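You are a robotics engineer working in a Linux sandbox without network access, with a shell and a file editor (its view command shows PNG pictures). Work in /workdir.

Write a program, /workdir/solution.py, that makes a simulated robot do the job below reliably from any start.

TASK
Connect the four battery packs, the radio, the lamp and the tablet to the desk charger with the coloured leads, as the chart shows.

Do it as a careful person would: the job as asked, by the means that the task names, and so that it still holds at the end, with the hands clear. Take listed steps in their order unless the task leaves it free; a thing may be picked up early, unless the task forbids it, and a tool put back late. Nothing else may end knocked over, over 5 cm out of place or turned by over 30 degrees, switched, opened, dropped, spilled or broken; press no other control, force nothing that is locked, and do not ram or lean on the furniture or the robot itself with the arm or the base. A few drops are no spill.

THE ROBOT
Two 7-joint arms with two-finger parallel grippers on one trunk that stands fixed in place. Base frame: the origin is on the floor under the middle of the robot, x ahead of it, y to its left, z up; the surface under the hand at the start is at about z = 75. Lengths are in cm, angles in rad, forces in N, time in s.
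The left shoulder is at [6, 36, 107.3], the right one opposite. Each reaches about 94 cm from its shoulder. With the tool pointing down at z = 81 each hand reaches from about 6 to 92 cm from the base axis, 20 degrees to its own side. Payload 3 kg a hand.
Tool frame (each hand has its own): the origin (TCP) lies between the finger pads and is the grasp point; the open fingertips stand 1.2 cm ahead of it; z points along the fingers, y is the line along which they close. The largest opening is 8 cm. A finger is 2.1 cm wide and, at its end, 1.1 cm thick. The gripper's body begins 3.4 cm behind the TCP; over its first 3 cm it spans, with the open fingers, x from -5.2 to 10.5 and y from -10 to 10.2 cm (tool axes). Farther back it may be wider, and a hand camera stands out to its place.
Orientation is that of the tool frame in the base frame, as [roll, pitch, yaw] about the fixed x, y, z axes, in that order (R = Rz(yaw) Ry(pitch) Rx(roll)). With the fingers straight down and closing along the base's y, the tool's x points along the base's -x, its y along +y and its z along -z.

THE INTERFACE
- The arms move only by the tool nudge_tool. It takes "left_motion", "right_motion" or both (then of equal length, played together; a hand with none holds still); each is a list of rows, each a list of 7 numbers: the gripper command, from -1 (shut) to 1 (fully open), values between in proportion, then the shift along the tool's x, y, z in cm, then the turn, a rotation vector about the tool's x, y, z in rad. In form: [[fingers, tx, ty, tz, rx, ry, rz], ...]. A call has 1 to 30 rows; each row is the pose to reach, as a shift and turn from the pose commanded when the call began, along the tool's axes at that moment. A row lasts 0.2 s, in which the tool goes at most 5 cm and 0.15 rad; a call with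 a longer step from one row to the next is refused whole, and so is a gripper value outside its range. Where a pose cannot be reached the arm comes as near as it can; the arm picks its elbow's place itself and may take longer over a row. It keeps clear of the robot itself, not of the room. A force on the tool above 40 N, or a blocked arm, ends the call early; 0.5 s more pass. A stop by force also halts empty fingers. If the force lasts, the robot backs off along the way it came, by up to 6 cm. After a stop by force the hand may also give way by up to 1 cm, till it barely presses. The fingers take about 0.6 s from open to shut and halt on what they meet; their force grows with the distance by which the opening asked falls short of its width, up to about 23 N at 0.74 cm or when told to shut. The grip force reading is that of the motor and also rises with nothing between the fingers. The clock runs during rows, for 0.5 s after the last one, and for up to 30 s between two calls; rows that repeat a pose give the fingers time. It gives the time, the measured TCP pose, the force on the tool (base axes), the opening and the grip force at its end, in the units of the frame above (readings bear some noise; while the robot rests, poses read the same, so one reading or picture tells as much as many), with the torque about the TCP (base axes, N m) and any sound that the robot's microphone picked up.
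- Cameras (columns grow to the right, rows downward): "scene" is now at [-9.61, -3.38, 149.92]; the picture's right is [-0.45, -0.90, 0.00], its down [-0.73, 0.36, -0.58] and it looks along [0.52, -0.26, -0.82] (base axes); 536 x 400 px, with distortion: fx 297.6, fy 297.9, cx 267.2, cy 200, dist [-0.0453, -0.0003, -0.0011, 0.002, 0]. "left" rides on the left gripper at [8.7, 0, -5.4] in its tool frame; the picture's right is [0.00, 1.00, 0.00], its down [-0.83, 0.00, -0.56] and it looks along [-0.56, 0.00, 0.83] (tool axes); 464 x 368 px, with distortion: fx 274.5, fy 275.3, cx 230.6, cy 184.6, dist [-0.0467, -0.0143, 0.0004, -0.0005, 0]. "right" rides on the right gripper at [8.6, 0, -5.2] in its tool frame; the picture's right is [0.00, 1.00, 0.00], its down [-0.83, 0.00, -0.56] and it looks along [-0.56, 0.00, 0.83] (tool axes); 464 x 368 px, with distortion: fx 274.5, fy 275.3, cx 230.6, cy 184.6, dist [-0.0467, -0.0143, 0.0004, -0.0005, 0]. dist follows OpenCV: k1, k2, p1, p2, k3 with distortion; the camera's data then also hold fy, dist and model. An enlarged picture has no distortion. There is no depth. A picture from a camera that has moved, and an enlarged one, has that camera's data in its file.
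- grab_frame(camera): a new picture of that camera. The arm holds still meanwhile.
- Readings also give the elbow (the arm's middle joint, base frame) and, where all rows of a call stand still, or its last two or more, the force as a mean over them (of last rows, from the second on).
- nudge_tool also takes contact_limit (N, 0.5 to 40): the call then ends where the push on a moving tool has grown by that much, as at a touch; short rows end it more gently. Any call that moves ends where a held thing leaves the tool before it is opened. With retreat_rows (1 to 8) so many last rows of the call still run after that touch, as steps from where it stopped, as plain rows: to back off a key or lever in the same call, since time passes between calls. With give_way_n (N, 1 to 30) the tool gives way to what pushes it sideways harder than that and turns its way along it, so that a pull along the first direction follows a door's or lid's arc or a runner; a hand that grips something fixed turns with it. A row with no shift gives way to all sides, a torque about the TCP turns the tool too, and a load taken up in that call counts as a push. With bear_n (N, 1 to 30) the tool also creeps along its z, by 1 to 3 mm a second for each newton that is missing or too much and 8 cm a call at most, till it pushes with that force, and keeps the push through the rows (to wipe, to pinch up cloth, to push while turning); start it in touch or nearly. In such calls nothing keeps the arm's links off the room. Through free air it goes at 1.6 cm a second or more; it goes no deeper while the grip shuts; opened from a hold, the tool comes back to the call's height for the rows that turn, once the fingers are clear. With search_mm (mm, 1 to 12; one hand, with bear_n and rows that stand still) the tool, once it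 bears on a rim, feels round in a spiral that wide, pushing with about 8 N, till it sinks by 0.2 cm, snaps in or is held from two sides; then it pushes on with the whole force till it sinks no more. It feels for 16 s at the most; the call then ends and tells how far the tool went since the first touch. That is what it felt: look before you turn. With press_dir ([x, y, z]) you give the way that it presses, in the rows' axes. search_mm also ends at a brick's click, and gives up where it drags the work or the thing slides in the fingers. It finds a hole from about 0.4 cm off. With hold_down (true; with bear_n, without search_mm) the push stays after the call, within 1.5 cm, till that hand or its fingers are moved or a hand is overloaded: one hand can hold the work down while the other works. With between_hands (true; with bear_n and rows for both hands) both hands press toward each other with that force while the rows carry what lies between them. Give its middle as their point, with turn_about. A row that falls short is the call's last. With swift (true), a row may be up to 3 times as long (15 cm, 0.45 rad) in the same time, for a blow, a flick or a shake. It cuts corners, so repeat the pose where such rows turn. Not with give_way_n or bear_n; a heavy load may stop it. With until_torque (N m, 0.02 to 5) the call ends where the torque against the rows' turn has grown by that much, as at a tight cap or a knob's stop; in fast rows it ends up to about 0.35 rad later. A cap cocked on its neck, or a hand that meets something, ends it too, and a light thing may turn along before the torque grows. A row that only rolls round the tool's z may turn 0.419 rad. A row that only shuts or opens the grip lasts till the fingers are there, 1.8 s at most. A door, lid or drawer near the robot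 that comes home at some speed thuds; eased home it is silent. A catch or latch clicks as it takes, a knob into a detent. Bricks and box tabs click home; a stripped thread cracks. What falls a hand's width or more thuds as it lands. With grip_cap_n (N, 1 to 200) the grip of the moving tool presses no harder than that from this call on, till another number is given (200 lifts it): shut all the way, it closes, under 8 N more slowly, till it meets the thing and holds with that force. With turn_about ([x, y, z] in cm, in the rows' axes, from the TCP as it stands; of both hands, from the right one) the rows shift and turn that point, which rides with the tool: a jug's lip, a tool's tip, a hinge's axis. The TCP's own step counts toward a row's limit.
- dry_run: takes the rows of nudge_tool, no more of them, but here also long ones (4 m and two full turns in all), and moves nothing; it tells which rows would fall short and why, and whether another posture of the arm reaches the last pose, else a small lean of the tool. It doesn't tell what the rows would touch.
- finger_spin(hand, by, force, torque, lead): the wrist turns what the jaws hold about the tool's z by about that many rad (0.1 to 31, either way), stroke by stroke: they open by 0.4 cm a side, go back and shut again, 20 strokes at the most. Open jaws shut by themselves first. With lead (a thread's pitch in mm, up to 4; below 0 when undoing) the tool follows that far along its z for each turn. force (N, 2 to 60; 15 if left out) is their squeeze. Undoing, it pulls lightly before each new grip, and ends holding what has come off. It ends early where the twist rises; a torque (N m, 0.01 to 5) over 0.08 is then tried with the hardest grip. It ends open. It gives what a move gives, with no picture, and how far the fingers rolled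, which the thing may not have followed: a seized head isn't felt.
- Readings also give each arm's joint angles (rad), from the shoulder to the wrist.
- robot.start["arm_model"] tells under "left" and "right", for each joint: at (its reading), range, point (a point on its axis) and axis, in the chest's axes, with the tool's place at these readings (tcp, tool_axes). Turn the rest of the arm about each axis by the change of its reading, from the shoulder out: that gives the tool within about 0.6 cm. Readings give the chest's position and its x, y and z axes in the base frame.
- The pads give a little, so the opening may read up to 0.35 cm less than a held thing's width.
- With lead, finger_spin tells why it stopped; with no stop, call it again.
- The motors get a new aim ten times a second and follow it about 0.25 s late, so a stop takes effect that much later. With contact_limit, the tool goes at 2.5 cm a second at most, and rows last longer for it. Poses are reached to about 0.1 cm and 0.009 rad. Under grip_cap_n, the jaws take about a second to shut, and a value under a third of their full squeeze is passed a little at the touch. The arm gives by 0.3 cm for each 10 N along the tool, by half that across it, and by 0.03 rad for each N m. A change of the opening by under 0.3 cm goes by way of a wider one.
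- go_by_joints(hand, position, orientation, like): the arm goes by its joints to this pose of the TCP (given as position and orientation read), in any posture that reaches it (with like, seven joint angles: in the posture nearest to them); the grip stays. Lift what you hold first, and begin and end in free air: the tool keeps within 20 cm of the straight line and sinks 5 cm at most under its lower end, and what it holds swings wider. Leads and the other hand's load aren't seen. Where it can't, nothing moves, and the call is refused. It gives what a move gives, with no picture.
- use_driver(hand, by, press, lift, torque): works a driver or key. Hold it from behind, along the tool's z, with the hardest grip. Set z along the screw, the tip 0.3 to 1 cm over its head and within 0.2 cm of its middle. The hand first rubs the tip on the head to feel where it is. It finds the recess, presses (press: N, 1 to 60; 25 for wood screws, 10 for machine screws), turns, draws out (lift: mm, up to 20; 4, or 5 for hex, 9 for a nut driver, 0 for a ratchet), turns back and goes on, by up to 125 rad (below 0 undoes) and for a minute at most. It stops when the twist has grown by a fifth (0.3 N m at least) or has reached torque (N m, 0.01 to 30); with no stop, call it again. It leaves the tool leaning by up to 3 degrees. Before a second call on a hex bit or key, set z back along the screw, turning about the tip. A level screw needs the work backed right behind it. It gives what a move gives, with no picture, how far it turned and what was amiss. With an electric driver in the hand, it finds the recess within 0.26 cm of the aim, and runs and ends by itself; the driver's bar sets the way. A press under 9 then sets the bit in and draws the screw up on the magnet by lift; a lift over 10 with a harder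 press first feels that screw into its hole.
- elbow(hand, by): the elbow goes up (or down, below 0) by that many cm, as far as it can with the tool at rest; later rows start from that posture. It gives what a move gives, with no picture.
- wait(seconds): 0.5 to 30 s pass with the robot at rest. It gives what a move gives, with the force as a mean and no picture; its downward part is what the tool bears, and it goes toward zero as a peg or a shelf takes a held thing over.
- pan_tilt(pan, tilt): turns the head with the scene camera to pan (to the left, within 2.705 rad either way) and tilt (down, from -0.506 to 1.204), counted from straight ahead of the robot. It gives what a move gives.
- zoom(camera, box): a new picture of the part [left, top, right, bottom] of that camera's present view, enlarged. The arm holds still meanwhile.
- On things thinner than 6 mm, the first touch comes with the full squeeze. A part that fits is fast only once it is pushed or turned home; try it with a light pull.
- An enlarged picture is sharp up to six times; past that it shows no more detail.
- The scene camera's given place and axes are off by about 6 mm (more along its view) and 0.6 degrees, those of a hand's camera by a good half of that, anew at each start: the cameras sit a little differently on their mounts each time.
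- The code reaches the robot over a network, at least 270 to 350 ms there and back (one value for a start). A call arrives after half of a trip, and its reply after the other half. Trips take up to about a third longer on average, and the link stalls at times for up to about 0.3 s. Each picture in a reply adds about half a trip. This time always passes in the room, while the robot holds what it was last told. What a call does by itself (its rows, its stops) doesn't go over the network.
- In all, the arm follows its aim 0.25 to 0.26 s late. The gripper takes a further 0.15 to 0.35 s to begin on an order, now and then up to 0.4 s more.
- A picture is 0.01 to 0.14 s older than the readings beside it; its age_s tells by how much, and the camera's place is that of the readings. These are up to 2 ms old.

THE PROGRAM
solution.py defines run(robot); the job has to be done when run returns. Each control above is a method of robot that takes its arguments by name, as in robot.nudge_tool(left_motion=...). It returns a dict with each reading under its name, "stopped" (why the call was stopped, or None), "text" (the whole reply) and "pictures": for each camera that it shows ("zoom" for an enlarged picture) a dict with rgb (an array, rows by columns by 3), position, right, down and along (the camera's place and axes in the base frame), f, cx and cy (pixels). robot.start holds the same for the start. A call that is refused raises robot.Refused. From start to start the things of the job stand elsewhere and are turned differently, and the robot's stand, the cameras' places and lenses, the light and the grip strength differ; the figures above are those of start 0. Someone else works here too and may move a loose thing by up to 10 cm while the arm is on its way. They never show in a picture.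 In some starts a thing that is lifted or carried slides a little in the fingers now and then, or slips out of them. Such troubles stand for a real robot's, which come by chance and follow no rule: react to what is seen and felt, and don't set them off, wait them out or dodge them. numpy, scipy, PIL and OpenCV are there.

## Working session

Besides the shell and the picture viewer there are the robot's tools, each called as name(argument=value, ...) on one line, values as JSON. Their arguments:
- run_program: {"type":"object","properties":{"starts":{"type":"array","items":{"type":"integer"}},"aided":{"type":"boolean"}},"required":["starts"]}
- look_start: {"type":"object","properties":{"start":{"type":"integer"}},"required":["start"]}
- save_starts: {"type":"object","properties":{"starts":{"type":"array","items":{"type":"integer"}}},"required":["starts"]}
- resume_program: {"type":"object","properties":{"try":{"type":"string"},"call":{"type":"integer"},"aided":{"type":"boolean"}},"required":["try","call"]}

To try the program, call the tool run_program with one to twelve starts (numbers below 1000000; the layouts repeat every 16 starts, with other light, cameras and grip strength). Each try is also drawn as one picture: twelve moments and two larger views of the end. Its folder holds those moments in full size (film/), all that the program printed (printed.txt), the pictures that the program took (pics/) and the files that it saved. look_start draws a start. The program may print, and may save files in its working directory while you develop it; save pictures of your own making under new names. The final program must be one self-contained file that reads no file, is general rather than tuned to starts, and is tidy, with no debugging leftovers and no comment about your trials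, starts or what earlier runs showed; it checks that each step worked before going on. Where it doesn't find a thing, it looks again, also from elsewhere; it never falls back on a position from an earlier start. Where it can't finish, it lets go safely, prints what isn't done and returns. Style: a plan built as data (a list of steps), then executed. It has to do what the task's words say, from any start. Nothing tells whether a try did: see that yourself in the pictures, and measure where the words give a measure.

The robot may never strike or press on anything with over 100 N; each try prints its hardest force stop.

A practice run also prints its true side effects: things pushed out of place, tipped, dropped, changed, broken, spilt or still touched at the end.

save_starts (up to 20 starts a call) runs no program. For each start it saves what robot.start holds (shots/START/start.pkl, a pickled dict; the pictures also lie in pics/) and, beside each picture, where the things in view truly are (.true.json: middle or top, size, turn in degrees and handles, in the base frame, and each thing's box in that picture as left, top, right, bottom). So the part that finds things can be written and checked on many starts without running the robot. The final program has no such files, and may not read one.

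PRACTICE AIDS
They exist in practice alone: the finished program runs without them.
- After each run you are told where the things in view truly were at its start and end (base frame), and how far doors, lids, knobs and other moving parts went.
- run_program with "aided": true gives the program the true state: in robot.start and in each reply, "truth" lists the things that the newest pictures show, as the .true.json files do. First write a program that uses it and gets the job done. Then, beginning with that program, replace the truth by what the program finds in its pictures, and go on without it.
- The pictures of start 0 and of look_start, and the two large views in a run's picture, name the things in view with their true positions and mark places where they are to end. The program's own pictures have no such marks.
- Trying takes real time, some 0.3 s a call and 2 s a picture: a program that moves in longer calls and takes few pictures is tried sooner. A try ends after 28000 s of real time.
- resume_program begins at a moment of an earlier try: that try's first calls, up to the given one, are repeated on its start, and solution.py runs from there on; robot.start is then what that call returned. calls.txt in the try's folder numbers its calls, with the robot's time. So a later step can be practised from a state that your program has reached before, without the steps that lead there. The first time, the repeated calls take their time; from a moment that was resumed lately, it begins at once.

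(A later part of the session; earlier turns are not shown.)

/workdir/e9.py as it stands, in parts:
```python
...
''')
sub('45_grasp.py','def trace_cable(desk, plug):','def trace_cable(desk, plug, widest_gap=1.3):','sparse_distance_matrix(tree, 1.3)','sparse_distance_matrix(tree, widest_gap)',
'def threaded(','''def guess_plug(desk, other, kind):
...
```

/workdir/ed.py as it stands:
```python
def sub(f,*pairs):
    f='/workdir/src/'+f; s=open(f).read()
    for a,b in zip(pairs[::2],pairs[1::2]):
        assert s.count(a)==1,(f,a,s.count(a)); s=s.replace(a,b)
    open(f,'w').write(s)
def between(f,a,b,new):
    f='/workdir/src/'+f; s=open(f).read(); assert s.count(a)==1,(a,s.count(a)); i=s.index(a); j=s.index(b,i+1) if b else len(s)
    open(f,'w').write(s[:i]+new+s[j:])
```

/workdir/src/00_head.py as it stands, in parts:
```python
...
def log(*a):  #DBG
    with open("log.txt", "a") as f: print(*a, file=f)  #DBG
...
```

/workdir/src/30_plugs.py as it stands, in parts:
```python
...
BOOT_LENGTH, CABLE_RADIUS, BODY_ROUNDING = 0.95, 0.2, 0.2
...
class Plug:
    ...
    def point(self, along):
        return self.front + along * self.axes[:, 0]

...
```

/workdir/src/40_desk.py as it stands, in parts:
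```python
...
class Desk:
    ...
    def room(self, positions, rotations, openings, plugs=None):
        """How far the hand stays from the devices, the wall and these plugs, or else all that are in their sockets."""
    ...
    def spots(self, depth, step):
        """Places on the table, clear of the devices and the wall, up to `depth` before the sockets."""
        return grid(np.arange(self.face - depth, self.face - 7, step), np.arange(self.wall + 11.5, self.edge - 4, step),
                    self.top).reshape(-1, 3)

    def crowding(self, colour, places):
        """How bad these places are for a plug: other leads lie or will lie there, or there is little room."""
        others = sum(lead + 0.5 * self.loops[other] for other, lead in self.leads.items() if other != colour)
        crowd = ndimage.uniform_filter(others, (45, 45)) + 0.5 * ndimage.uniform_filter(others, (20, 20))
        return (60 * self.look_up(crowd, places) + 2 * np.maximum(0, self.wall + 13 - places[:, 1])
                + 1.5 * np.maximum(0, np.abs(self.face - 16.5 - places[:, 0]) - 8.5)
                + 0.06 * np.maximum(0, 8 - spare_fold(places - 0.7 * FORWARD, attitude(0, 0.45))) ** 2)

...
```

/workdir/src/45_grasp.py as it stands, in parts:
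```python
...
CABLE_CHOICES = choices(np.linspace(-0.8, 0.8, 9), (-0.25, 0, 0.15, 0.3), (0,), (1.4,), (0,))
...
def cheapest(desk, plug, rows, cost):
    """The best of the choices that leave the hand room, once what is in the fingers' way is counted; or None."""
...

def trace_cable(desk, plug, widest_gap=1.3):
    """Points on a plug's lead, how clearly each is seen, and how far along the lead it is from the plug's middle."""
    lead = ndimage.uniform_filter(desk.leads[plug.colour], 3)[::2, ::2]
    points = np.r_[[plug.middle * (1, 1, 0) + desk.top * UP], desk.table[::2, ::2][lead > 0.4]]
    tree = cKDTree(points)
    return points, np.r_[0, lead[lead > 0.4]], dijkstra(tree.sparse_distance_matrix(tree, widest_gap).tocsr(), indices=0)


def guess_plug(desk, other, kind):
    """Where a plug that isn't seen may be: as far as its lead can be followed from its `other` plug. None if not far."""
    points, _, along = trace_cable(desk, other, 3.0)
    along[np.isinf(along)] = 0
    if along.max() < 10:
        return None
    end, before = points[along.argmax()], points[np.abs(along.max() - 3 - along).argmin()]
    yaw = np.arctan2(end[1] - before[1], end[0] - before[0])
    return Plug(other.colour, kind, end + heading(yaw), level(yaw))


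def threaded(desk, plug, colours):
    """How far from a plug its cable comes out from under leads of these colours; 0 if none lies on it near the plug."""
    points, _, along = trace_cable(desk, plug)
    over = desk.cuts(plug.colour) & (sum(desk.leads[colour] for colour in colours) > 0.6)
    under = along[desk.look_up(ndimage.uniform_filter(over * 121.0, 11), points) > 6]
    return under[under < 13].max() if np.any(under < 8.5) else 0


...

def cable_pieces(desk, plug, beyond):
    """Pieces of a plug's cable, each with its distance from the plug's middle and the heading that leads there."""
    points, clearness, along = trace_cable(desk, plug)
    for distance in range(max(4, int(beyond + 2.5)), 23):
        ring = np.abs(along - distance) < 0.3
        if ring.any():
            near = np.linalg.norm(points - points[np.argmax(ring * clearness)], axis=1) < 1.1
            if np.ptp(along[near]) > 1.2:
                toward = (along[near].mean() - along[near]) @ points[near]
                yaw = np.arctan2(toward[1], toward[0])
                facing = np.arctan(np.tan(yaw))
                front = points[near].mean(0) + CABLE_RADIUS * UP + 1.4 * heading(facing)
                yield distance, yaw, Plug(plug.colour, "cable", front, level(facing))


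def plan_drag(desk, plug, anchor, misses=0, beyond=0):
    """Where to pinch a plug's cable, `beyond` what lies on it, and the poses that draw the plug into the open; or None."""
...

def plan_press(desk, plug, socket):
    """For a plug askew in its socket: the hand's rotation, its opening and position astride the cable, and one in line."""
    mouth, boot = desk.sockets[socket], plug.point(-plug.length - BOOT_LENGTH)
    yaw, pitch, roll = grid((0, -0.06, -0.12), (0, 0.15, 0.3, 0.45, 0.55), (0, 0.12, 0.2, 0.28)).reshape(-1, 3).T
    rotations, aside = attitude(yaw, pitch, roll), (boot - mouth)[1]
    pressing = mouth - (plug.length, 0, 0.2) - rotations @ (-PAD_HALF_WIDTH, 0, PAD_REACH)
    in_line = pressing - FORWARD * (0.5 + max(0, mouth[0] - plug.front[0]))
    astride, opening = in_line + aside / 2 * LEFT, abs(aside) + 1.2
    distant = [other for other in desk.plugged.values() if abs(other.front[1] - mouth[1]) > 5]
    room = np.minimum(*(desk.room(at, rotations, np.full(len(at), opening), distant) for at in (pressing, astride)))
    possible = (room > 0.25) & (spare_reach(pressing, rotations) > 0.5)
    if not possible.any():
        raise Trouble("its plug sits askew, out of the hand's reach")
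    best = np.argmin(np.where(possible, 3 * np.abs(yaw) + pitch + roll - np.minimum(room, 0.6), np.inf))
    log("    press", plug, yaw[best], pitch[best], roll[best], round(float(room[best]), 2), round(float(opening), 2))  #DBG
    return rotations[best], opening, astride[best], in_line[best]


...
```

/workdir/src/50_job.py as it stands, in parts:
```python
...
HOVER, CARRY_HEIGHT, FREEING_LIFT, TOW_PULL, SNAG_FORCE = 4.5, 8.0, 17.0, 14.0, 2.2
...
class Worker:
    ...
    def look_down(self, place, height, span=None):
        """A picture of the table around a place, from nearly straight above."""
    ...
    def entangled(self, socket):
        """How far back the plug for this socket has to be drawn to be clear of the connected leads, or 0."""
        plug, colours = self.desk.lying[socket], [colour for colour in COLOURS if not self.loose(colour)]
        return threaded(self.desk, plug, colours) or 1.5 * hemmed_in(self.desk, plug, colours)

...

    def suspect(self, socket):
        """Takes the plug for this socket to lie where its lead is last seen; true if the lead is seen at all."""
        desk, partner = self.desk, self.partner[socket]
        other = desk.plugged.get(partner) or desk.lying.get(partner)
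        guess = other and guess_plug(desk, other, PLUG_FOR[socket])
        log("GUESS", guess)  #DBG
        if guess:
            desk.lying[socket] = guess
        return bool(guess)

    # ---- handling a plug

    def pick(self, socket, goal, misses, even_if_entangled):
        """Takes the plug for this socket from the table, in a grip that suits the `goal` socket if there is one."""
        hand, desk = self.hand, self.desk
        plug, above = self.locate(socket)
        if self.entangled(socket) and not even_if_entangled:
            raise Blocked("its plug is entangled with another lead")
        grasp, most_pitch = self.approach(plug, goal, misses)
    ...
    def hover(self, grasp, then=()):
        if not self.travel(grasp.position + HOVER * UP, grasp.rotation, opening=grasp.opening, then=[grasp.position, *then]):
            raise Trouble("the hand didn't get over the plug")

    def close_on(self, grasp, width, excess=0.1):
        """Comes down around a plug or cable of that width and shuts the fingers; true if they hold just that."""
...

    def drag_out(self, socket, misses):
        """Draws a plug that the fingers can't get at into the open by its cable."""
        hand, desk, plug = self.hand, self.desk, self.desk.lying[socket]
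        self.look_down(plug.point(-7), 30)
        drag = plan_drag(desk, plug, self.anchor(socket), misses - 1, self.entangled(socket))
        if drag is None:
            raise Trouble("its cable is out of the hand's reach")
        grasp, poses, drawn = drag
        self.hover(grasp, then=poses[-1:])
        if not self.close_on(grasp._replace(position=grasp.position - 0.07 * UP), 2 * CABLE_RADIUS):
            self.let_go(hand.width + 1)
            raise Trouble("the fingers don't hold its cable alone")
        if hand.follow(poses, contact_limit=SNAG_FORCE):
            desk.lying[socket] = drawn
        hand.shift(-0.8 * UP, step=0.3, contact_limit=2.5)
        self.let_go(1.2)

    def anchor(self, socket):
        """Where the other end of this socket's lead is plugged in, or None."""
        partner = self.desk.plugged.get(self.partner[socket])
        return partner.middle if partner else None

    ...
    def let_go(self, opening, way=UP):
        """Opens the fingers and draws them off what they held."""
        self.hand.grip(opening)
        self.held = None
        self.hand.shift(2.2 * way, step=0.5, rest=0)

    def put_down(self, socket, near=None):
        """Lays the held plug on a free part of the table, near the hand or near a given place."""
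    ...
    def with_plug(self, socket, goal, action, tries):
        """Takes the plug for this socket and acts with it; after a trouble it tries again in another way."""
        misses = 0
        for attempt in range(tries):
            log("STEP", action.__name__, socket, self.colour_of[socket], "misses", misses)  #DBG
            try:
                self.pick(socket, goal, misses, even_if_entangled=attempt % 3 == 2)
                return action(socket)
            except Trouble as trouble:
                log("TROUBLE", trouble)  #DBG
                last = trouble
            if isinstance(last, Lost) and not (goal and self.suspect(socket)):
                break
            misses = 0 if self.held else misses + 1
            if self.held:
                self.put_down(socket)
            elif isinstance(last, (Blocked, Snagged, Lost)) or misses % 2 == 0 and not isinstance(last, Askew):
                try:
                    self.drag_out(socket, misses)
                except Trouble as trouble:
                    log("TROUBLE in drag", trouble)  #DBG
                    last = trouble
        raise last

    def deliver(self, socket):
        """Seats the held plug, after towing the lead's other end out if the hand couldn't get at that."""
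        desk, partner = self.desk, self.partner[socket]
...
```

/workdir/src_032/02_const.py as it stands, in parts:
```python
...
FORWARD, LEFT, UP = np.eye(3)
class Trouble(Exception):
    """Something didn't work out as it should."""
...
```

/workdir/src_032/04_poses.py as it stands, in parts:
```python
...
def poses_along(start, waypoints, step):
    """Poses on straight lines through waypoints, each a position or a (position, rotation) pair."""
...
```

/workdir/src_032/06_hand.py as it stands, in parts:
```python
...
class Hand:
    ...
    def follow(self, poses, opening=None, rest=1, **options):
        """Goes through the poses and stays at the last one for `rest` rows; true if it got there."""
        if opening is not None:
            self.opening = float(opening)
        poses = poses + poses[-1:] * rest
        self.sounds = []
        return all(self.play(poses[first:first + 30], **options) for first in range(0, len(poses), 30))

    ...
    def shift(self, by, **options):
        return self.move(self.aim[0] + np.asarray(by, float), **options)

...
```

```bash
cd /workdir && sed -n 290,372p src/50_job.py; cat src/60_plan.py
```

```text
        if self.entangled(socket) and not even_if_entangled:
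            raise Blocked("its plug is entangled with another lead")
        grasp, most_pitch = self.approach(plug, goal, misses)
        views = [above, self.look(plug.middle, 9)]
        lying, leaning = (fit_plug(plug, views, spread) for spread in (LYING, LEANING))
        closer = leaning if leaning.match > lying.match + 0.04 else lying
        log("    second look", lying, leaning)  #DBG
        if closer.match < 0.4:
            raise Trouble("the plug isn't where it was seen")
        if closer.match > 0.7:
            plug, grasp = closer, plan_grasp(desk, closer, goal, misses, most_pitch) or grasp
        on_edge = plug.kind == "round" and abs(leaning.roll) > 0.3
        if not self.close_on(grasp, plug.width, 0.37 if on_edge else 0.0):
            if plug.kind != "round" and abs(hand.width + 0.08 - plug.height) < 0.15:
                self.turn_over(socket, plug, misses)
                raise Askew("the plug stands on its side")
            hand.grip(max(hand.width, plug.width) + 1)
            raise Trouble("the fingers don't hold it alone")
        held = plug.seen_from(hand.position, hand.rotation)
        along = held.axes[:, 0] * (1, 0, 1) / np.hypot(*held.axes[::2, 0])
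        self.held = held.at(held.point(-1.4) * (1, 0, 1) + 1.4 * along, np.c_[along, LEFT, np.cross(along, LEFT)])
        self.held.spin = np.pi / 4 * (hand.width > plug.width + 0.1)
        back = max(0, plug.point(plug.tip)[0] - (desk.face - 4))
        hand.move(hand.aim[0] + 1.3 * UP, hand.aim[0] + (-back, 0, 1.8), step=0.5, rest=0, contact_limit=SNAG_FORCE)
        if self.anchor(socket) is None and (misses > 1 or self.in_the_way(socket, self.connected()) > 1):
            self.free_lead(socket)

    def approach(self, plug, goal, misses):
        """Brings the hand over a plug, with less pitch if the arm is cramped; gives the grasp and the pitch allowed."""
        for most_pitch in (0.6, 0.25, 0.1, -0.1):
            grasp = plan_grasp(self.desk, plug, goal, misses, most_pitch)
            if grasp:
                with contextlib.suppress(Awkward):
                    self.hover(grasp)
                    return grasp, most_pitch
        raise Blocked("the plug lies out of the hand's reach")

    def turn_over(self, socket, plug, attempt):
        """Gets a plug that the fingers hold on its side to lie flat: takes the twist out of its cable, or tips it over."""
        hand, anchor = self.hand, self.anchor(socket)
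        if anchor is None or attempt % 3 == 2:
            return self.topple(plug, (-1) ** attempt)
        log("UNTWIST")  #DBG
        self.held = plug.seen_from(hand.position, hand.rotation)
        hand.shift(1.8 * UP, step=0.5, rest=0, contact_limit=SNAG_FORCE)
        self.put_down(socket, anchor - (18, np.copysign(12, plug.middle[1] - anchor[1]), 0))

    def topple(self, plug, side):
        """Opens the fingers and tips over the plug between them."""
        hand, desk = self.hand, self.desk
        log("TOPPLE")  #DBG
        hand.grip(plug.width + 1)
        lowest = finger_points(*hand.aim, hand.width)[:, 2].min()
        start = hand.aim[0] + (desk.top + 0.65 * plug.width - lowest) * UP
        sweep = side * (hand.width / 2 + 1.2) * hand.rotation[:, 1] * (1, 1, 0)
        end = start + sweep if desk.room(start + sweep, hand.rotation, hand.width) > 0.2 else start - sweep
        hand.move(start, end, step=0.4, contact_limit=SNAG_FORCE)

    def free_lead(self, socket):
        """Lifts the held plug high, so that its lead slips out from under others."""
        hand, desk = self.hand, self.desk
        log("FREE")  #DBG
        low = self.upright(hand.aim[0] + 4 * FORWARD)
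        self.carry(socket, *low)
        tilted = desk.off_the_wall(low[0] + 2 * UP, attitude(0, np.clip(self.held_pitch() + 0.1, 0, 0.45)))
        with contextlib.suppress(Awkward):
            hand.reach(low, tilted, low[0] + FREEING_LIFT * UP, step=2.0, contact_limit=SNAG_FORCE)
            hand.move(tilted, low, step=1.5)
        self.check_hold()

    def hover(self, grasp, then=()):
        if not self.travel(grasp.position + HOVER * UP, grasp.rotation, opening=grasp.opening, then=[grasp.position, *then]):
            raise Trouble("the hand didn't get over the plug")

    def close_on(self, grasp, width, excess=0.1):
        """Comes down around a plug or cable of that width and shuts the fingers; true if they hold just that."""
        hand = self.hand
        hand.move((grasp.position + HOVER * UP, grasp.rotation), grasp.position + 1.5 * UP, opening=grasp.opening, step=1.2, rest=2)
        if hand.settle(grasp.position + 0.25 * UP, step=0.2, contact_limit=2.5):
            hand.settle(grasp.position, step=0.07, contact_limit=2.5)
        log("    touch off", hand.position - grasp.position)  #DBG
        if hand.position[2] > grasp.position[2] + 0.45:
            raise Trouble("something is under the fingers")
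# ---------------------------------------------------------------- the plan

Step = namedtuple("Step", "action socket")
ROUNDS = 7


def order_ends(worker, colour):
    """The lead's two sockets in the order that disturbs its other end least; round plugs may swap sockets."""
    desk, lying = worker.desk, worker.desk.lying
    sockets = worker.loose(colour)
    if sum(socket in lying for socket in sockets) < 2:
        return sorted(sockets, key=lambda socket: socket not in lying)
    plugs = [lying[socket] for socket in sockets]
    options = []
    for pairing in (plugs, plugs[::-1]) if plugs[0].kind == "round" else (plugs,):
        for (first, plug), (second, other) in itertools.permutations(zip(sockets, pairing)):
            goal = desk.sockets[first]
            before, between, after = plug.middle[1] - other.middle[1], goal[1] - other.middle[1], goal[1] - desk.sockets[second][1]
            cost = 2 * (before * between < 0) + 0.7 * (between * after < 0) + max(0, abs(between) - 15) / 6
            cost += 3 * (before * between < 0 and between * after < 0)
            cost += (abs(between) < 3) * (6 if other.middle[0] > desk.face - 8 else 1.5)
            grasps = plan_grasp(desk, plug, first), plan_grasp(desk, left_lying(other, goal), second)
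            cost += (grasps[0].cost if grasps[0] else 50) + (grasps[1].cost if grasps[1] else 5)
            options.append((cost, {first: plug, second: other}))
    log("ENDS", colour, [(round(float(c), 1), [(s, round(float(p.middle[1]), 1)) for s, p in o.items()]) for c, o in options])  #DBG
    best = min(options, key=lambda option: option[0])[1]
    lying.update(best)
    return list(best)


def hindrance(worker, earlier, later):
    """How much harder it is to take up a lead that lies under a later one."""
    desk = worker.desk
    cost = min(3, np.sum(desk.cuts(earlier) & (desk.leads[later] > 0.6)) / 12)
    for plug in filter(None, map(worker.desk.lying.get, worker.loose(earlier))):
        zone = plug.front + grid(np.linspace(-3, 0.5, 15), np.linspace(-1.8, 1.8, 19), 0) @ plug.axes.T
        cost += 10 * desk.look_up(desk.leads[later], zone).mean()
    return cost


def order_leads(worker):
    """The open leads in the order in which the fewest plugs have to make way for the others' loops."""
    colours = worker.open_leads()
    pairs = list(itertools.permutations(colours, 2))
    hindrances = {pair: hindrance(worker, *pair) for pair in pairs}
    depths = {(earlier, socket): worker.in_the_way(socket, [worker.sockets_for(earlier)])
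              for earlier, later in pairs for socket in worker.loose(later)}
    sockets = {colour: worker.loose(colour) for colour in colours}

    def cost(order):
        retreats = [max(depths[earlier, socket] for earlier in order[:number])
                    for number, colour in enumerate(order) if number for socket in sockets[colour]]
        return sum(1 + retreat / 6 for retreat in retreats if retreat > 0) + sum(map(hindrances.get, itertools.combinations(order, 2)))

    order = min(itertools.permutations(colours), key=cost)
    log("ORDER", order, round(float(cost(order)), 1), {p: round(float(hindrances[p]), 1) for p in itertools.combinations(order, 2) if hindrances[p] > 0.3})  #DBG
    return order


def plan_parking(worker):
    """A step for each plug that would get under the loop of an earlier lead; the farthest back go first."""
    worker.order = order_leads(worker)
    sockets = [socket for colour in worker.order for socket in worker.loose(colour)
               if worker.in_the_way(socket, worker.leads_before(colour)) > 0]
    sockets.sort(key=lambda socket: worker.desk.lying[socket].middle[0])
    log("PARK", [(s, worker.colour_of[s], round(float(worker.in_the_way(s, worker.leads_before(worker.colour_of[s]))), 1)) for s in sockets])  #DBG
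    return [Step(Worker.park, socket) for socket in sockets]


def plan_leads(worker):
    """For each open socket, lead by lead: clear the place for the lead's loop, then put the plug in."""
    worker.order = order_leads(worker)
    sockets = [socket for colour in worker.order for socket in order_ends(worker, colour)]
    log("PLAN", sockets)  #DBG
    return [Step(action, socket) for socket in sockets for action in (Worker.make_way, Worker.plug_in)]


def plan_pressing(worker):
    """A step for each plug that sits askew in its socket, unless it was pressed twice already."""
    return [Step(Worker.press_home, socket) for socket in worker.askew if worker.pressed.count(socket) < 2]


def execute(worker, plan):
    """Does the steps in their order; breaks off if a plug is heard to come out of its socket."""
    for step in plan:
        if worker.hand.heard_pop:
            return
        try:
            step.action(worker, step.socket)
        except Trouble as trouble:
            print(f"{step.socket}: {trouble}")
            log("GAVE UP", step, trouble)  #DBG


def run(robot):
    worker = Worker(robot)
    try:
        worker.make_room()
        worker.survey()
        for _ in range(ROUNDS):
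            if worker.open_leads():
                for planner in (plan_parking, plan_leads):
                    worker.find_plugs()
                    execute(worker, planner(worker))
            elif plan_pressing(worker):
                execute(worker, plan_pressing(worker))
            else:
                break
            worker.inspect()
    except (Trouble, robot.Refused) as trouble:
        print("Stopped:", trouble)
        log(traceback.format_exc())  #DBG
    with contextlib.suppress(Trouble):
        worker.withdraw()
    plugged = worker.desk.plugged if worker.desk else {}
    missing = [socket for socket in PLUG_FOR
               if socket not in plugged or misfit(worker.askew.get(socket, plugged[socket]), plugged[socket]) > 2]
    print("Not plugged in, or not fully: " + ", ".join(missing) if missing else "All leads are connected.")
    log("END", missing)  #DBG
```

```bash
cd /workdir && cat src/40_desk.py; cat xp6.py; cat build.py; cat tr.sh
```

```text
# ---------------------------------------------------------------- the desk

SHOULDER = np.array([6.0, -36.0, 107.3])
SOCKET_HEIGHT, CABLE_LENGTH, TABLE_DEPTH, WALL_BESIDE_TABLET, WALL_BESIDE_PACKS = 3.6, 38.5, 31.0, 8.9, 68.0

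# first and last socket of a thing, how far it reaches beyond them, how far behind the faces it begins, its height
BLOCKS = (("pack 1", "pack 4", 2.0, 0.0, 7.2), ("port 1", "port C", 2.8, 0.0, 6.7), ("radio", "radio", 4.2, 0.0, 8.6),
          ("lamp", "lamp", 3.2, 0.0, 5.6), ("lamp", "lamp", 1.0, 0.3, 11.3), ("lamp", "lamp", 2.0, 0.6, 11.3),
          ("lamp", "lamp", 3.0, 1.2, 11.3), ("tablet", "tablet", 4.4, 0.0, 6.0),
          ("tablet", "tablet", 4.4, 1.7, 7.0), ("tablet", "tablet", 4.4, 3.2, 8.3), ("tablet", "tablet", 4.4, 4.5, 9.8),
          ("pack 1", "tablet", 0.0, 11.0, 32.0))

# turns of a plug (yaw, pitch, roll) with which it still goes into its socket, the straightest first
LEANS = ((0, 0, 0), (0, 0.04, 0), (0, 0, -0.07), (-0.06, 0, 0.06), (-0.11, 0, 0.12), (-0.12, 0, 0.14),
         (0, 0.09, 0), (0, 0.04, -0.13), (-0.12, 0.04, 0.14), (-0.1, 0.07, 0.15))


def hand_hull():
    """Points on the gripper's body, its camera and the wrist, in the tool frame."""
    middle = ((1.6, 2.35), (2.45, 2.5), (3.45, 3.0), (4.25, 3.65), (5.2, 4.55), (5.2, 7.0))
    sides = ((1.6, 2.55), (2.5, 2.9), (3.3, 3.3), (4.3, 4.3), (4.6, 5.3), (4.6, 7.0))
    ends = ((1.6, 3.0), (2.5, 3.3), (3.25, 4.05), (4.0, 5.0), (4.0, 7.5))
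    body = [(side * x, y, -back) for y in np.linspace(-9.6, 9.6, 17) for side in (1, -1)
            for x, back in (middle if abs(y) < 2.5 else sides if abs(y) < 7 else ends)]
    camera = [(x, y, -back) for x, back in ((8.0, 3.9), (10.4, 5.55), (10.4, 8.0)) for y in (-2.5, 0, 2.5)]
    wrist = [heading(np.arange(12) * np.pi / 6) * radius - back * UP for radius, back in ((6.0, 14), (7.5, 23))]
    return np.concatenate([body, camera, grid([-2, 2], [-10.2, 10.2], -9).reshape(-1, 3), *wrist])


HULL = hand_hull()


def hull_points(positions, rotations):
    return positions[..., None, :] + HULL @ np.swapaxes(rotations, -1, -2)


def finger_points(positions, rotations, openings):
    """Points on the fingers, for one pose or for many."""
    finger = np.array([(x, y, z) for x in (-PAD_HALF_WIDTH, PAD_HALF_WIDTH)
                       for y, z in ((0, PAD_REACH), (FINGER_THICKNESS, PAD_REACH), (0, 0), (1.4, 0), (2.4, -1.6))])
    finger = finger + np.multiply.outer(openings, LEFT / 2)[..., None, :]
    return positions[..., None, :] + np.concatenate([finger, finger * (1, -1, 1)], -2) @ np.swapaxes(rotations, -1, -2)


def spare_reach(positions, rotations):
    """How much farther the arm could stretch."""
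    along = rotations[..., 2]
    wrist = positions - 21.0 * along - SHOULDER
    ahead = (wrist * along).sum(-1)
    return 71.0 - np.hypot(np.sqrt((wrist * wrist).sum(-1) - ahead * ahead) - 8.8, ahead)


def spare_fold(positions, rotations):
    """How much closer to the shoulder the wrist could come."""
    return np.linalg.norm((positions - 21.0 * rotations[..., 2] - SHOULDER)[..., :2], axis=-1) - 19.5


class Desk:
    """The devices and the wall as the sockets place them, and what is plugged in."""

    def __init__(self, sockets):
        self.sockets, self.plugged, self.lying = sockets, {}, {}
        self.face, _, height = np.median(list(sockets.values()), 0)
        self.top, self.wall = height - SOCKET_HEIGHT, sockets["tablet"][1] - WALL_BESIDE_TABLET
        self.edge = sockets["pack 1"][1] + 8.5
        self.table = grid(np.arange(self.face - TABLE_DEPTH, self.face - 0.4, MAP_STEP),
                          np.arange(self.wall + 0.2, self.edge, MAP_STEP), self.top)
        self.leads = {colour: np.zeros(self.table.shape[:2], np.float32) for colour in COLOURS}
        self.loops = {}
        self.blocks = [((self.face + behind, sockets[last][1] - beyond, 0),
                        (self.face + 40, sockets[first][1] + beyond, self.top + tall))
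                       for first, last, beyond, behind, tall in BLOCKS]
        self.blocks.append(((-100, -200, 0), (200, self.wall, 300)))

    def room(self, positions, rotations, openings, plugs=None):
        """How far the hand stays from the devices, the wall and these plugs, or else all that are in their sockets."""
        points = np.concatenate([hull_points(positions, rotations), finger_points(positions, rotations, openings)], -2)
        blocks = list(self.blocks)
        for plug in self.plugged.values() if plugs is None else plugs:
            corners = plug.corners()
            blocks.append(((corners[:, 0].min() - BOOT_LENGTH, corners[:, 1].min(), 0), corners.max(0)))
        points = np.moveaxis(points, -1, 0).astype(np.float32, order="C")
        room = np.inf
        for low, high in np.array(blocks, np.float32):
            x, y, z = (np.maximum(start - along, along - end) for along, start, end in zip(points, low, high))
            room = np.minimum(room, np.maximum(np.maximum(x, y), z).min(-1))
        return room

    def shapes(self):
        """The corners of boxes that hold the devices."""
        return [grid([low[0] - 0.5, low[0] + 8], [low[1] - 0.6, high[1] + 0.6], [self.top, high[2]]).reshape(-1, 3)
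                for low, high in self.blocks[:-2]]

    def off_the_wall(self, position, rotation, margin=1.2):
        """The pose, shifted to the left if the hand would come closer to the wall."""
        return position + LEFT * max(0, self.wall + margin - hull_points(position, rotation)[:, 1].min()), rotation

    def way_in(self, held, socket):
        """The number of the first lean with which the hand can bring the held plug home, or None."""
        for number, lean in enumerate(LEANS):
            position, rotation = held.hand_pose(self.sockets[socket], level(*lean))
            clear = hull_points(position, rotation)[:, 2].min() > self.top + 0.6 and spare_reach(position, rotation) > 0
            if clear and self.room(position, rotation, held.width, plugs=()) > 0.2:
                return number
        return None

    def around(self, place, reach):
        """The slices of the table's grid within `reach` of a place."""
        middle = (place[:2] - self.table[0, 0, :2]) / MAP_STEP
        return tuple(slice(int(np.clip(at - reach / MAP_STEP, 0, size - 2)), int(max(2, at + reach / MAP_STEP)))
                     for at, size in zip(middle, self.table.shape))

    def note_leads(self, view):
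        """Takes over from a picture from above where the leads lie."""
        blocked, seen = view.sample(self.table + 0.3 * UP, view.blocked)
        seen &= blocked == 0
        pixels = view.project(self.table + 0.3 * UP).astype(np.float32)
        for colour, lead in self.leads.items():
            lead[seen] = cv2.remap(view.masks[colour], pixels, None, cv2.INTER_LINEAR)[seen]

    def cuts(self, colour):
        """A map of where this lead is seen cut in two, as by another one that lies on it."""
        pieces, count = ndimage.label(self.leads[colour] > (0.6 if colour == "black" else 0.35), np.ones((3, 3)))
        pieces *= (np.bincount(pieces.ravel()) > (130 if colour == "black" else 60))[pieces]
        return ndimage.maximum_filter(pieces, 17) > ndimage.minimum_filter(np.where(pieces, pieces, count + 1), 17)

    def loop(self, sockets):
        """Points along a lead as it will lie when it is in both sockets."""
        ends = np.array([self.sockets[socket] for socket in sockets])
        half = abs(ends[0, 1] - ends[1, 1]) / 2
        depth = np.sqrt(max(9, 2 * (CABLE_LENGTH / np.pi) ** 2 - half ** 2))
        return ends.mean(0) - 3.3 * FORWARD - (depth, half, 0) * heading(np.linspace(-np.pi / 2, np.pi / 2, 40))

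    def expect_loop(self, colour, sockets):
        line = np.round((self.loop(sockets) - self.table[0, 0])[:, 1::-1] / MAP_STEP).astype(np.int32)
        self.loops[colour] = cv2.polylines(np.zeros_like(self.leads[colour]), [line], False, 1.0, 4)

    def sweep(self, sockets, ys):
        """How far before the faces a lead in these sockets can come to lie, at these places along the row."""
        first, second = (self.sockets[socket][1] for socket in sockets)
        half = abs(first - second) / 2
        share = np.maximum(0, 1 - ((ys - (first + second) / 2) / (half + 4)) ** 2)
        return (share > 0) * (3.3 + np.sqrt(share * ((CABLE_LENGTH / 2) ** 2 - half ** 2 - SOCKET_HEIGHT ** 2)))

    def intrusion(self, leads, points):
        """How far these points on the table lie within the loops of leads, each given by its sockets."""
        depth = np.max([np.zeros(points.shape[:-1]), *(self.sweep(sockets, points[..., 1]) for sockets in leads)], 0)
        return np.where(depth > 0, points[..., 0] - (self.face - depth), -np.inf)

    def look_up(self, image, points):
        """The values of a map of the table at these points."""
        at = np.round((points[..., :2] - self.table[0, 0, :2]) / MAP_STEP).astype(int)
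        at = np.clip(at, 0, np.array(image.shape) - 1)
        return image[at[..., 0], at[..., 1]]

    def spots(self, depth, step):
        """Places on the table, clear of the devices and the wall, up to `depth` before the sockets."""
        return grid(np.arange(self.face - depth, self.face - 7, step), np.arange(self.wall + 11.5, self.edge - 4, step),
                    self.top).reshape(-1, 3)

    def crowding(self, colour, places):
        """How bad these places are for a plug: other leads lie or will lie there, or there is little room."""
        others = sum(lead + 0.5 * self.loops[other] for other, lead in self.leads.items() if other != colour)
        crowd = ndimage.uniform_filter(others, (45, 45)) + 0.5 * ndimage.uniform_filter(others, (20, 20))
        return (60 * self.look_up(crowd, places) + 2 * np.maximum(0, self.wall + 13 - places[:, 1])
                + 1.5 * np.maximum(0, np.abs(self.face - 16.5 - places[:, 0]) - 8.5)
                + 0.06 * np.maximum(0, 8 - spare_fold(places - 0.7 * FORWARD, attitude(0, 0.45))) ** 2)

    def free_spot(self, colour, near, anchor):
        """A place for a plug in the open, near a place and not too far from the plug at `anchor`, if there is one."""
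        spots = self.spots(23, 0.5)
        cost = self.crowding(colour, spots) + 0.25 * np.linalg.norm((spots - near)[:, :2], axis=1)
        if anchor is not None:
            cost += np.maximum(0, np.linalg.norm(spots - anchor, axis=1) - 0.7 * CABLE_LENGTH)
        return spots[cost.argmin()]

    def parking_spot(self, plug, leads, others):
        """A place behind a plug for it to wait, outside the loops of `leads` and apart from the `others`."""
        spots = self.spots(25, 0.5)
        cost = self.crowding(plug.colour, spots) + np.abs(spots - plug.middle) @ (0.15, 0.3, 0)
        cost += 3 * np.maximum(0, self.intrusion(leads, spots + 2.4 * FORWARD))
        for other in others:
            apart = (spots - other.middle)[:, :2]
            if other.colour == plug.colour:
                cost += 1.5 * np.maximum(0, 4.5 - apart[:, 1] * np.sign(plug.middle[1] - other.middle[1]))
            else:
                cost += 2 * np.maximum(0, 4.5 - np.linalg.norm(apart, axis=1))
        return spots[cost.argmin()]
def run(robot):
    w = Worker(robot); w.make_room(); w.survey(); w.find_plugs(); desk, hand = w.desk, w.hand
    w.order = ("purple",)
    w.plug_in("port B")
    w.pick("radio", None, 0, True)
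    goal = np.array([desk.face - 34.0, desk.sockets["port B"][1] - 12 * (desk.face > 65) + 12 * (desk.face < 65), desk.top + 3])
    w.travel(goal + 5 * UP + 6 * FORWARD, attitude(0, 0), step=2.0)
    hand.reach(hand.aim, (goal + 3 * UP, attitude(1.5 * (1 if desk.face < 65 else -1), 0)), goal - 1.3 * UP, step=1.5, contact_limit=3)
    w.let_go(3)
    log("=========== released")
    hand.shift(8 * UP)
    try:
        w.plug_in("radio")
    except Trouble as t:
        print("failed", t)
    w.inspect(); print(list(desk.plugged), w.askew); w.withdraw()
import sys,glob,re
"""build.py [final] [extra files]: concatenate src/*.py into solution.py"""
final='final' in sys.argv
files=sorted(glob.glob('src/*.py'))+[a for a in sys.argv[1:] if a.endswith('.py')]
txt='\n\n\n'.join(open(f).read().strip('\n') for f in files)+'\n'
if final:
    txt='\n'.join(l for l in txt.split('\n') if not l.rstrip().endswith('#DBG'))
    txt=re.sub(r'\n{4,}','\n\n\n',txt)
open('solution.py','w').write(txt); compile(txt,'solution.py','exec'); print(txt.count('\n'),'lines')
#!/bin/bash
# tr.sh run : trouble summary per start
for d in runs/$1_start*; do echo "== ${d#runs/}: $(grep -c DONE $d/log.txt) done, $(grep -c 'STEP slide' $d/log.txt) parks; $(awk '/^STEP/{st=$2" "$3" "$4} /^TROUBLE|^CAUGHT|^UNTWIST|^FREE|^TOPPLE|^MAKE WAY|^UNWIND|^DETOUR|^OUT|^GAVE|heard: pop|leant|blocked/{s=$0; if (s ~ /heard: pop/) s="POP"; gsub(/TROUBLE |the /,"",s); if (st!=last) printf "\n   %d %s: ", NR, st; last=st; printf "%s; ", substr(s,1,26)}' $d/log.txt | cut -c1-${2:-330})"; done
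```

```bash
cd /workdir && cat ed.py | head -30; cp -r src src_035 && cat > e10.py <<'EOF'
from ed import *
between('45_grasp.py', 'def guess_plug(', 'def threaded(', '')
sub('45_grasp.py', '''def trace_cable(desk, plug, widest_gap=1.3):''', '''def trace_cable(desk, plug, widest_gap=1.3):''')
sub('45_grasp.py', '''def cable_pieces(desk, plug, beyond):
    """Pieces of a plug's cable, each with its distance from the plug's middle and the heading that leads there."""
    points, clearness, along = trace_cable(desk, plug)
''', '''def cable_pieces(desk, plug, beyond, widest_gap=1.3):
    """Pieces of a plug's cable, each with its distance from the plug's middle and the heading that leads there."""
    points, clearness, along = trace_cable(desk, plug, widest_gap)
''')
sub('45_grasp.py', '''def plan_press(''', '''def plan_haul(desk, plug):
    """Where to pinch a plug's cable, and the poses that draw in its far end, which is out of sight; or None."""
    for distance, _, piece in reversed(list(cable_pieces(desk, plug, 12, widest_gap=4.0))):
        grasp = cheapest(desk, piece, CABLE_CHOICES, 2 * np.abs(CABLE_CHOICES[:, 1]))
        ends = desk.spots(13, 1.0)
        ends = ends[np.linalg.norm(ends - plug.middle, axis=1) < distance - 6]
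        if grasp and len(ends):
            end = ends[np.argmin(desk.crowding(plug.colour, ends) - np.linalg.norm(ends - grasp.position, axis=1))]
            lifted = [(place + 8 * UP, grasp.rotation) for place in (grasp.position + 5 * FORWARD, end)]
            poses = poses_along((grasp.position, grasp.rotation), [*lifted, (end + 3 * UP, grasp.rotation)], 1.0)
            if desk.room(*map(np.array, zip(*poses)), np.zeros(len(poses))).min() > 0.3:
                log("    haul", distance, grasp.position, "->", end)  #DBG
                return grasp, poses
    return None


def plan_press(''')
between('50_job.py', '    def suspect(self, socket):', '    # ---- handling a plug', '')
between('50_job.py', '    def drag_out(self, socket, misses):', '    def anchor(self, socket):', '''    def drag(self, grasp, poses):
        """Pinches a cable, takes it along these poses and lets go of it; true if it didn't catch on the way."""
        hand = self.hand
        self.hover(grasp, then=poses[-1:])
        if not self.close_on(grasp._replace(position=grasp.position - 0.07 * UP), 2 * CABLE_RADIUS):
            self.let_go(hand.width + 1)
            raise Trouble("the fingers don't hold its cable alone")
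        arrived = hand.follow(poses, contact_limit=SNAG_FORCE)
        hand.shift(-0.8 * UP, step=0.3, contact_limit=2.5)
        self.let_go(1.2)
        return arrived

    def drag_out(self, socket, misses):
        """Draws a plug that the fingers can't get at into the open by its cable."""
        desk, plug = self.desk, self.desk.lying[socket]
        self.look_down(plug.point(-7), 30)
        plan = plan_drag(desk, plug, self.anchor(socket), misses - 1, self.entangled(socket))
        if plan is None:
            raise Trouble("its cable is out of the hand's reach")
        grasp, poses, drawn = plan
        if self.drag(grasp, poses):
            desk.lying[socket] = drawn

    def haul_in(self, socket):
        """Draws a plug that is out of sight, as over the table's edge, toward the other end of its lead."""
        other = self.desk.plugged[self.partner[socket]]
        self.look_down(other.point(-14), 34)
        plan = plan_haul(self.desk, other)
        if plan is None:
            raise Trouble("its plug wasn't found, and its cable is out of the hand's reach")
        self.drag(*plan)

''')
sub('50_job.py', '''            if isinstance(last, Lost) and not (goal and self.suspect(socket)):
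                break
''', '''            if isinstance(last, Lost) and (attempt > 2 or self.anchor(socket) is None):
                break
''')
sub('50_job.py', '''            if self.held:
                self.put_down(socket)
            elif isinstance(last, (Blocked, Snagged, Lost)) or misses % 2 == 0 and not isinstance(last, Askew):
                try:
                    self.drag_out(socket, misses)
                except Trouble as trouble:
                    log("TROUBLE in drag", trouble)  #DBG
                    last = trouble
''', '''            if self.held:
                self.put_down(socket)
                continue
            try:
                if isinstance(last, Lost):
                    self.haul_in(socket)
                elif isinstance(last, (Blocked, Snagged)) or misses % 2 == 0 and not isinstance(last, Askew):
                    self.drag_out(socket, misses)
            except Trouble as trouble:
                log("TROUBLE in drag", trouble)  #DBG
                last = trouble
''')
EOF
python e10.py && python build.py xp6.py && cat src/04_poses.py src/06_hand.py
```

```text
def sub(f,*pairs):
    f='/workdir/src/'+f; s=open(f).read()
    for a,b in zip(pairs[::2],pairs[1::2]):
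        assert s.count(a)==1,(f,a,s.count(a)); s=s.replace(a,b)
    open(f,'w').write(s)
def between(f,a,b,new):
    f='/workdir/src/'+f; s=open(f).read(); assert s.count(a)==1,(a,s.count(a)); i=s.index(a); j=s.index(b,i+1) if b else len(s)
    open(f,'w').write(s[:i]+new+s[j:])
2044 lines
# ---------------------------------------------------------------- poses

CAMERA_IN_TOOL = np.array([8.65, 0.0, -5.3])
CAMERA_AXES_IN_TOOL = np.array([[0, 1, 0], [-0.827, 0, -0.5625], [-0.5625, 0, 0.827]]).T
PAD_HALF_WIDTH, PAD_REACH, FINGER_THICKNESS = 1.05, 1.2, 1.2


def grid(xs, ys, zs):
    """All points with these coordinates; an argument that is a single number gives no axis."""
    return np.squeeze(np.stack(np.meshgrid(xs, ys, zs, indexing="ij"), -1))


def turning(axis, angle):
    """The rotation matrices for these angles about a coordinate axis."""
    matrix = np.zeros(np.shape(angle) + (3, 3))
    first, second = (axis + 1) % 3, (axis + 2) % 3
    matrix[..., axis, axis] = 1
    matrix[..., first, first] = matrix[..., second, second] = np.cos(angle)
    matrix[..., second, first], matrix[..., first, second] = np.sin(angle), -np.sin(angle)
    return matrix


def attitude(yaw=0.0, pitch=0.0, roll=0.0):
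    """Fingers down, pointing forward by `pitch` and to the right by `roll`, the camera facing `yaw`."""
    return turning(2, yaw) @ turning(0, -roll) @ turning(1, np.pi - pitch)


def heading(yaw):
    return np.stack([np.cos(yaw), np.sin(yaw), np.zeros_like(yaw)], -1)


def angle_between(first, second):
    return Rotation.from_matrix(first.T @ second).magnitude()


def poses_along(start, waypoints, step):
    """Poses on straight lines through waypoints, each a position or a (position, rotation) pair."""
    poses = [start]
    for waypoint in waypoints:
        origin, axes = poses[-1]
        end, rotation = waypoint if isinstance(waypoint, tuple) else (waypoint, axes)
        shift, turn = np.asarray(end, float) - origin, Rotation.from_matrix(axes.T @ rotation).as_rotvec()
        count = int(max(1, np.ceil(np.linalg.norm(shift) / step), np.ceil(np.linalg.norm(turn) / 0.1)))
        poses += [(origin + shift * k, axes @ Rotation.from_rotvec(turn * k).as_matrix())
                  for k in np.arange(1, count + 1) / count]
    return poses[1:]


def pose_to_see(target, distance, rotation):
    """The hand's pose from which its camera has the target in the picture's middle."""
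    return target - rotation @ (CAMERA_IN_TOOL + distance * CAMERA_AXES_IN_TOOL[:, 2]), rotation
# ---------------------------------------------------------------- hand

class Hand:
    """One arm, moved by poses in the base frame."""

    def __init__(self, robot, side):
        self.robot, self.side, self.arm = robot, side, Arm(robot.start, side)
        self.mount = np.zeros(6)
        self.take(robot.start)
        self.aim = self.position, self.rotation
        self.opening = self.width if self.width > 2 else 0.0
        self.sounds, self.heard_pop = [], False

    def take(self, reply):
        self.reply = reply
        self.position = np.array(reply[self.side + "_position"], float)
        self.rotation = Rotation.from_euler("xyz", reply[self.side + "_orientation"]).as_matrix()
        self.width = reply[self.side + "_grip_width"]
        self.force = np.array(reply[self.side + "_contact_force"], float)
        self.joints = np.array(reply[self.side + "_joint angles"], float)

    def order(self, control, **arguments):
        try:
            self.take(control(**arguments))
        except self.robot.Refused as refusal:
            raise Awkward(str(refusal)) from refusal
        self.sounds += re.findall(r"\w+", " ".join(re.findall(r"heard: (.*)", self.reply["text"])))
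        self.heard_pop |= "pop" in self.sounds

    def play(self, poses, **options):
        """One call through the given poses; true if it ran to its end."""
        start, axes = self.aim
        rows = [[min(1.0, self.opening / 4 - 1), *map(float, axes.T @ (position - start)),
                 *map(float, Rotation.from_matrix(axes.T @ rotation).as_rotvec())] for position, rotation in poses]
        self.order(self.robot.nudge_tool, **{self.side + "_motion": rows}, **options)
        self.aim = poses[-1]
        log_move(self, options)  #DBG
        astray = np.linalg.norm(self.position - self.aim[0]) > 0.6 or angle_between(self.rotation, self.aim[1]) > 0.05
        if self.reply["stopped"] or astray or "search_mm" in options:
            self.aim = self.position, self.rotation
        return not (self.reply["stopped"] or astray)

    def follow(self, poses, opening=None, rest=1, **options):
        """Goes through the poses and stays at the last one for `rest` rows; true if it got there."""
        if opening is not None:
            self.opening = float(opening)
        poses = poses + poses[-1:] * rest
        self.sounds = []
        return all(self.play(poses[first:first + 30], **options) for first in range(0, len(poses), 30))

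    def move(self, *waypoints, step=3.0, **options):
        return self.follow(poses_along(self.aim, waypoints, step), **options)

    def reach(self, clear, *waypoints, step=3.0, then=(), **options):
        """Moves to `clear` and on through the waypoints; at `clear` it swings the elbow if they, or `then`, call for it."""
        first = poses_along(self.aim, [clear], step)
        poses = poses_along(first[-1], waypoints, step)
        swing, slack = self.arm.best_swing(self.arm.track(self.joints[None], first)[-1, 0], poses + poses_along(poses[-1], then, 3.0))
        if len(swing) or slack < 1: log("    swing", len(swing), round(float(slack), 2), poses[-1][0])  #DBG
        if slack < 0.2:
            raise Awkward("the arm can't get there clear of the wall and of itself")
        if len(swing):
            if not self.follow(first, **options):
                return False
            for posture in swing:
                self.go_by_joints(self.aim, posture)
            first = []
        return self.follow(first + poses, **options)

    def go_by_joints(self, pose, posture):
        self.order(self.robot.go_by_joints, hand=self.side, position=pose[0].tolist(), like=posture.tolist(),
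                   orientation=Rotation.from_matrix(pose[1]).as_euler("xyz").tolist())
        log_move(self, {})  #DBG
        self.aim = (self.position, self.rotation) if self.reply["stopped"] else pose

    def shift(self, by, **options):
        return self.move(self.aim[0] + np.asarray(by, float), **options)

    def settle(self, goal=None, **options):
        """Makes up for the little that the hand is off the pose it was sent to, while going on to `goal` if given."""
        (position, rotation), self.aim = self.aim, (self.position, self.rotation)
        return self.move((position if goal is None else goal, rotation), rest=2, **options)

    def grip(self, opening):
        self.move(self.aim[0], opening=opening, rest=4)

    def fingers(self):
        """The corners of both pads and both fingers' shanks, in the base frame."""
        inner = self.width / 2
        pad = grid([-1.1, 1.1], [inner, inner + 1.45], [-1.3, 1.25]).reshape(-1, 3)
        shank = np.r_[grid([-1.1, 1.1], [inner + 0.5, inner + 1.5], 0).reshape(-1, 3),
                      grid([-1.3, 1.3], [inner + 0.5, inner + 4.2], -3.5).reshape(-1, 3)]
        return [self.position + (part * (1, side, 1)) @ self.rotation.T for part in (pad, shank) for side in (1, -1)]

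    def picture(self, target=None, span=None):
        """A picture from the hand's camera: all of it, or enlarged to `span` cm around a target."""
        if target is None:
            picture = self.robot.grab_frame(camera=self.side)["pictures"][self.side]
        else:
            lens = self.robot.start["pictures"][self.side]
            size = np.array(lens["rgb"].shape[1::-1], float)
            seen = ((target - self.position) @ self.rotation - CAMERA_IN_TOOL) @ CAMERA_AXES_IN_TOOL
            half = size / 2 * np.clip(span * lens["f"] / seen[2] / size[0], 1 / 6, 1)
            middle = np.clip(seen[:2] / seen[2] * lens["f"] + (lens["cx"], lens["cy"]), half, size - half)
            box = [int(edge) for edge in (*(middle - half), *(middle + half))]
            picture = self.robot.zoom(camera=self.side, box=box)["pictures"]["zoom"]
        view = View(picture, self.mount, self.fingers())
        log_picture(view)  #DBG
        return view
```

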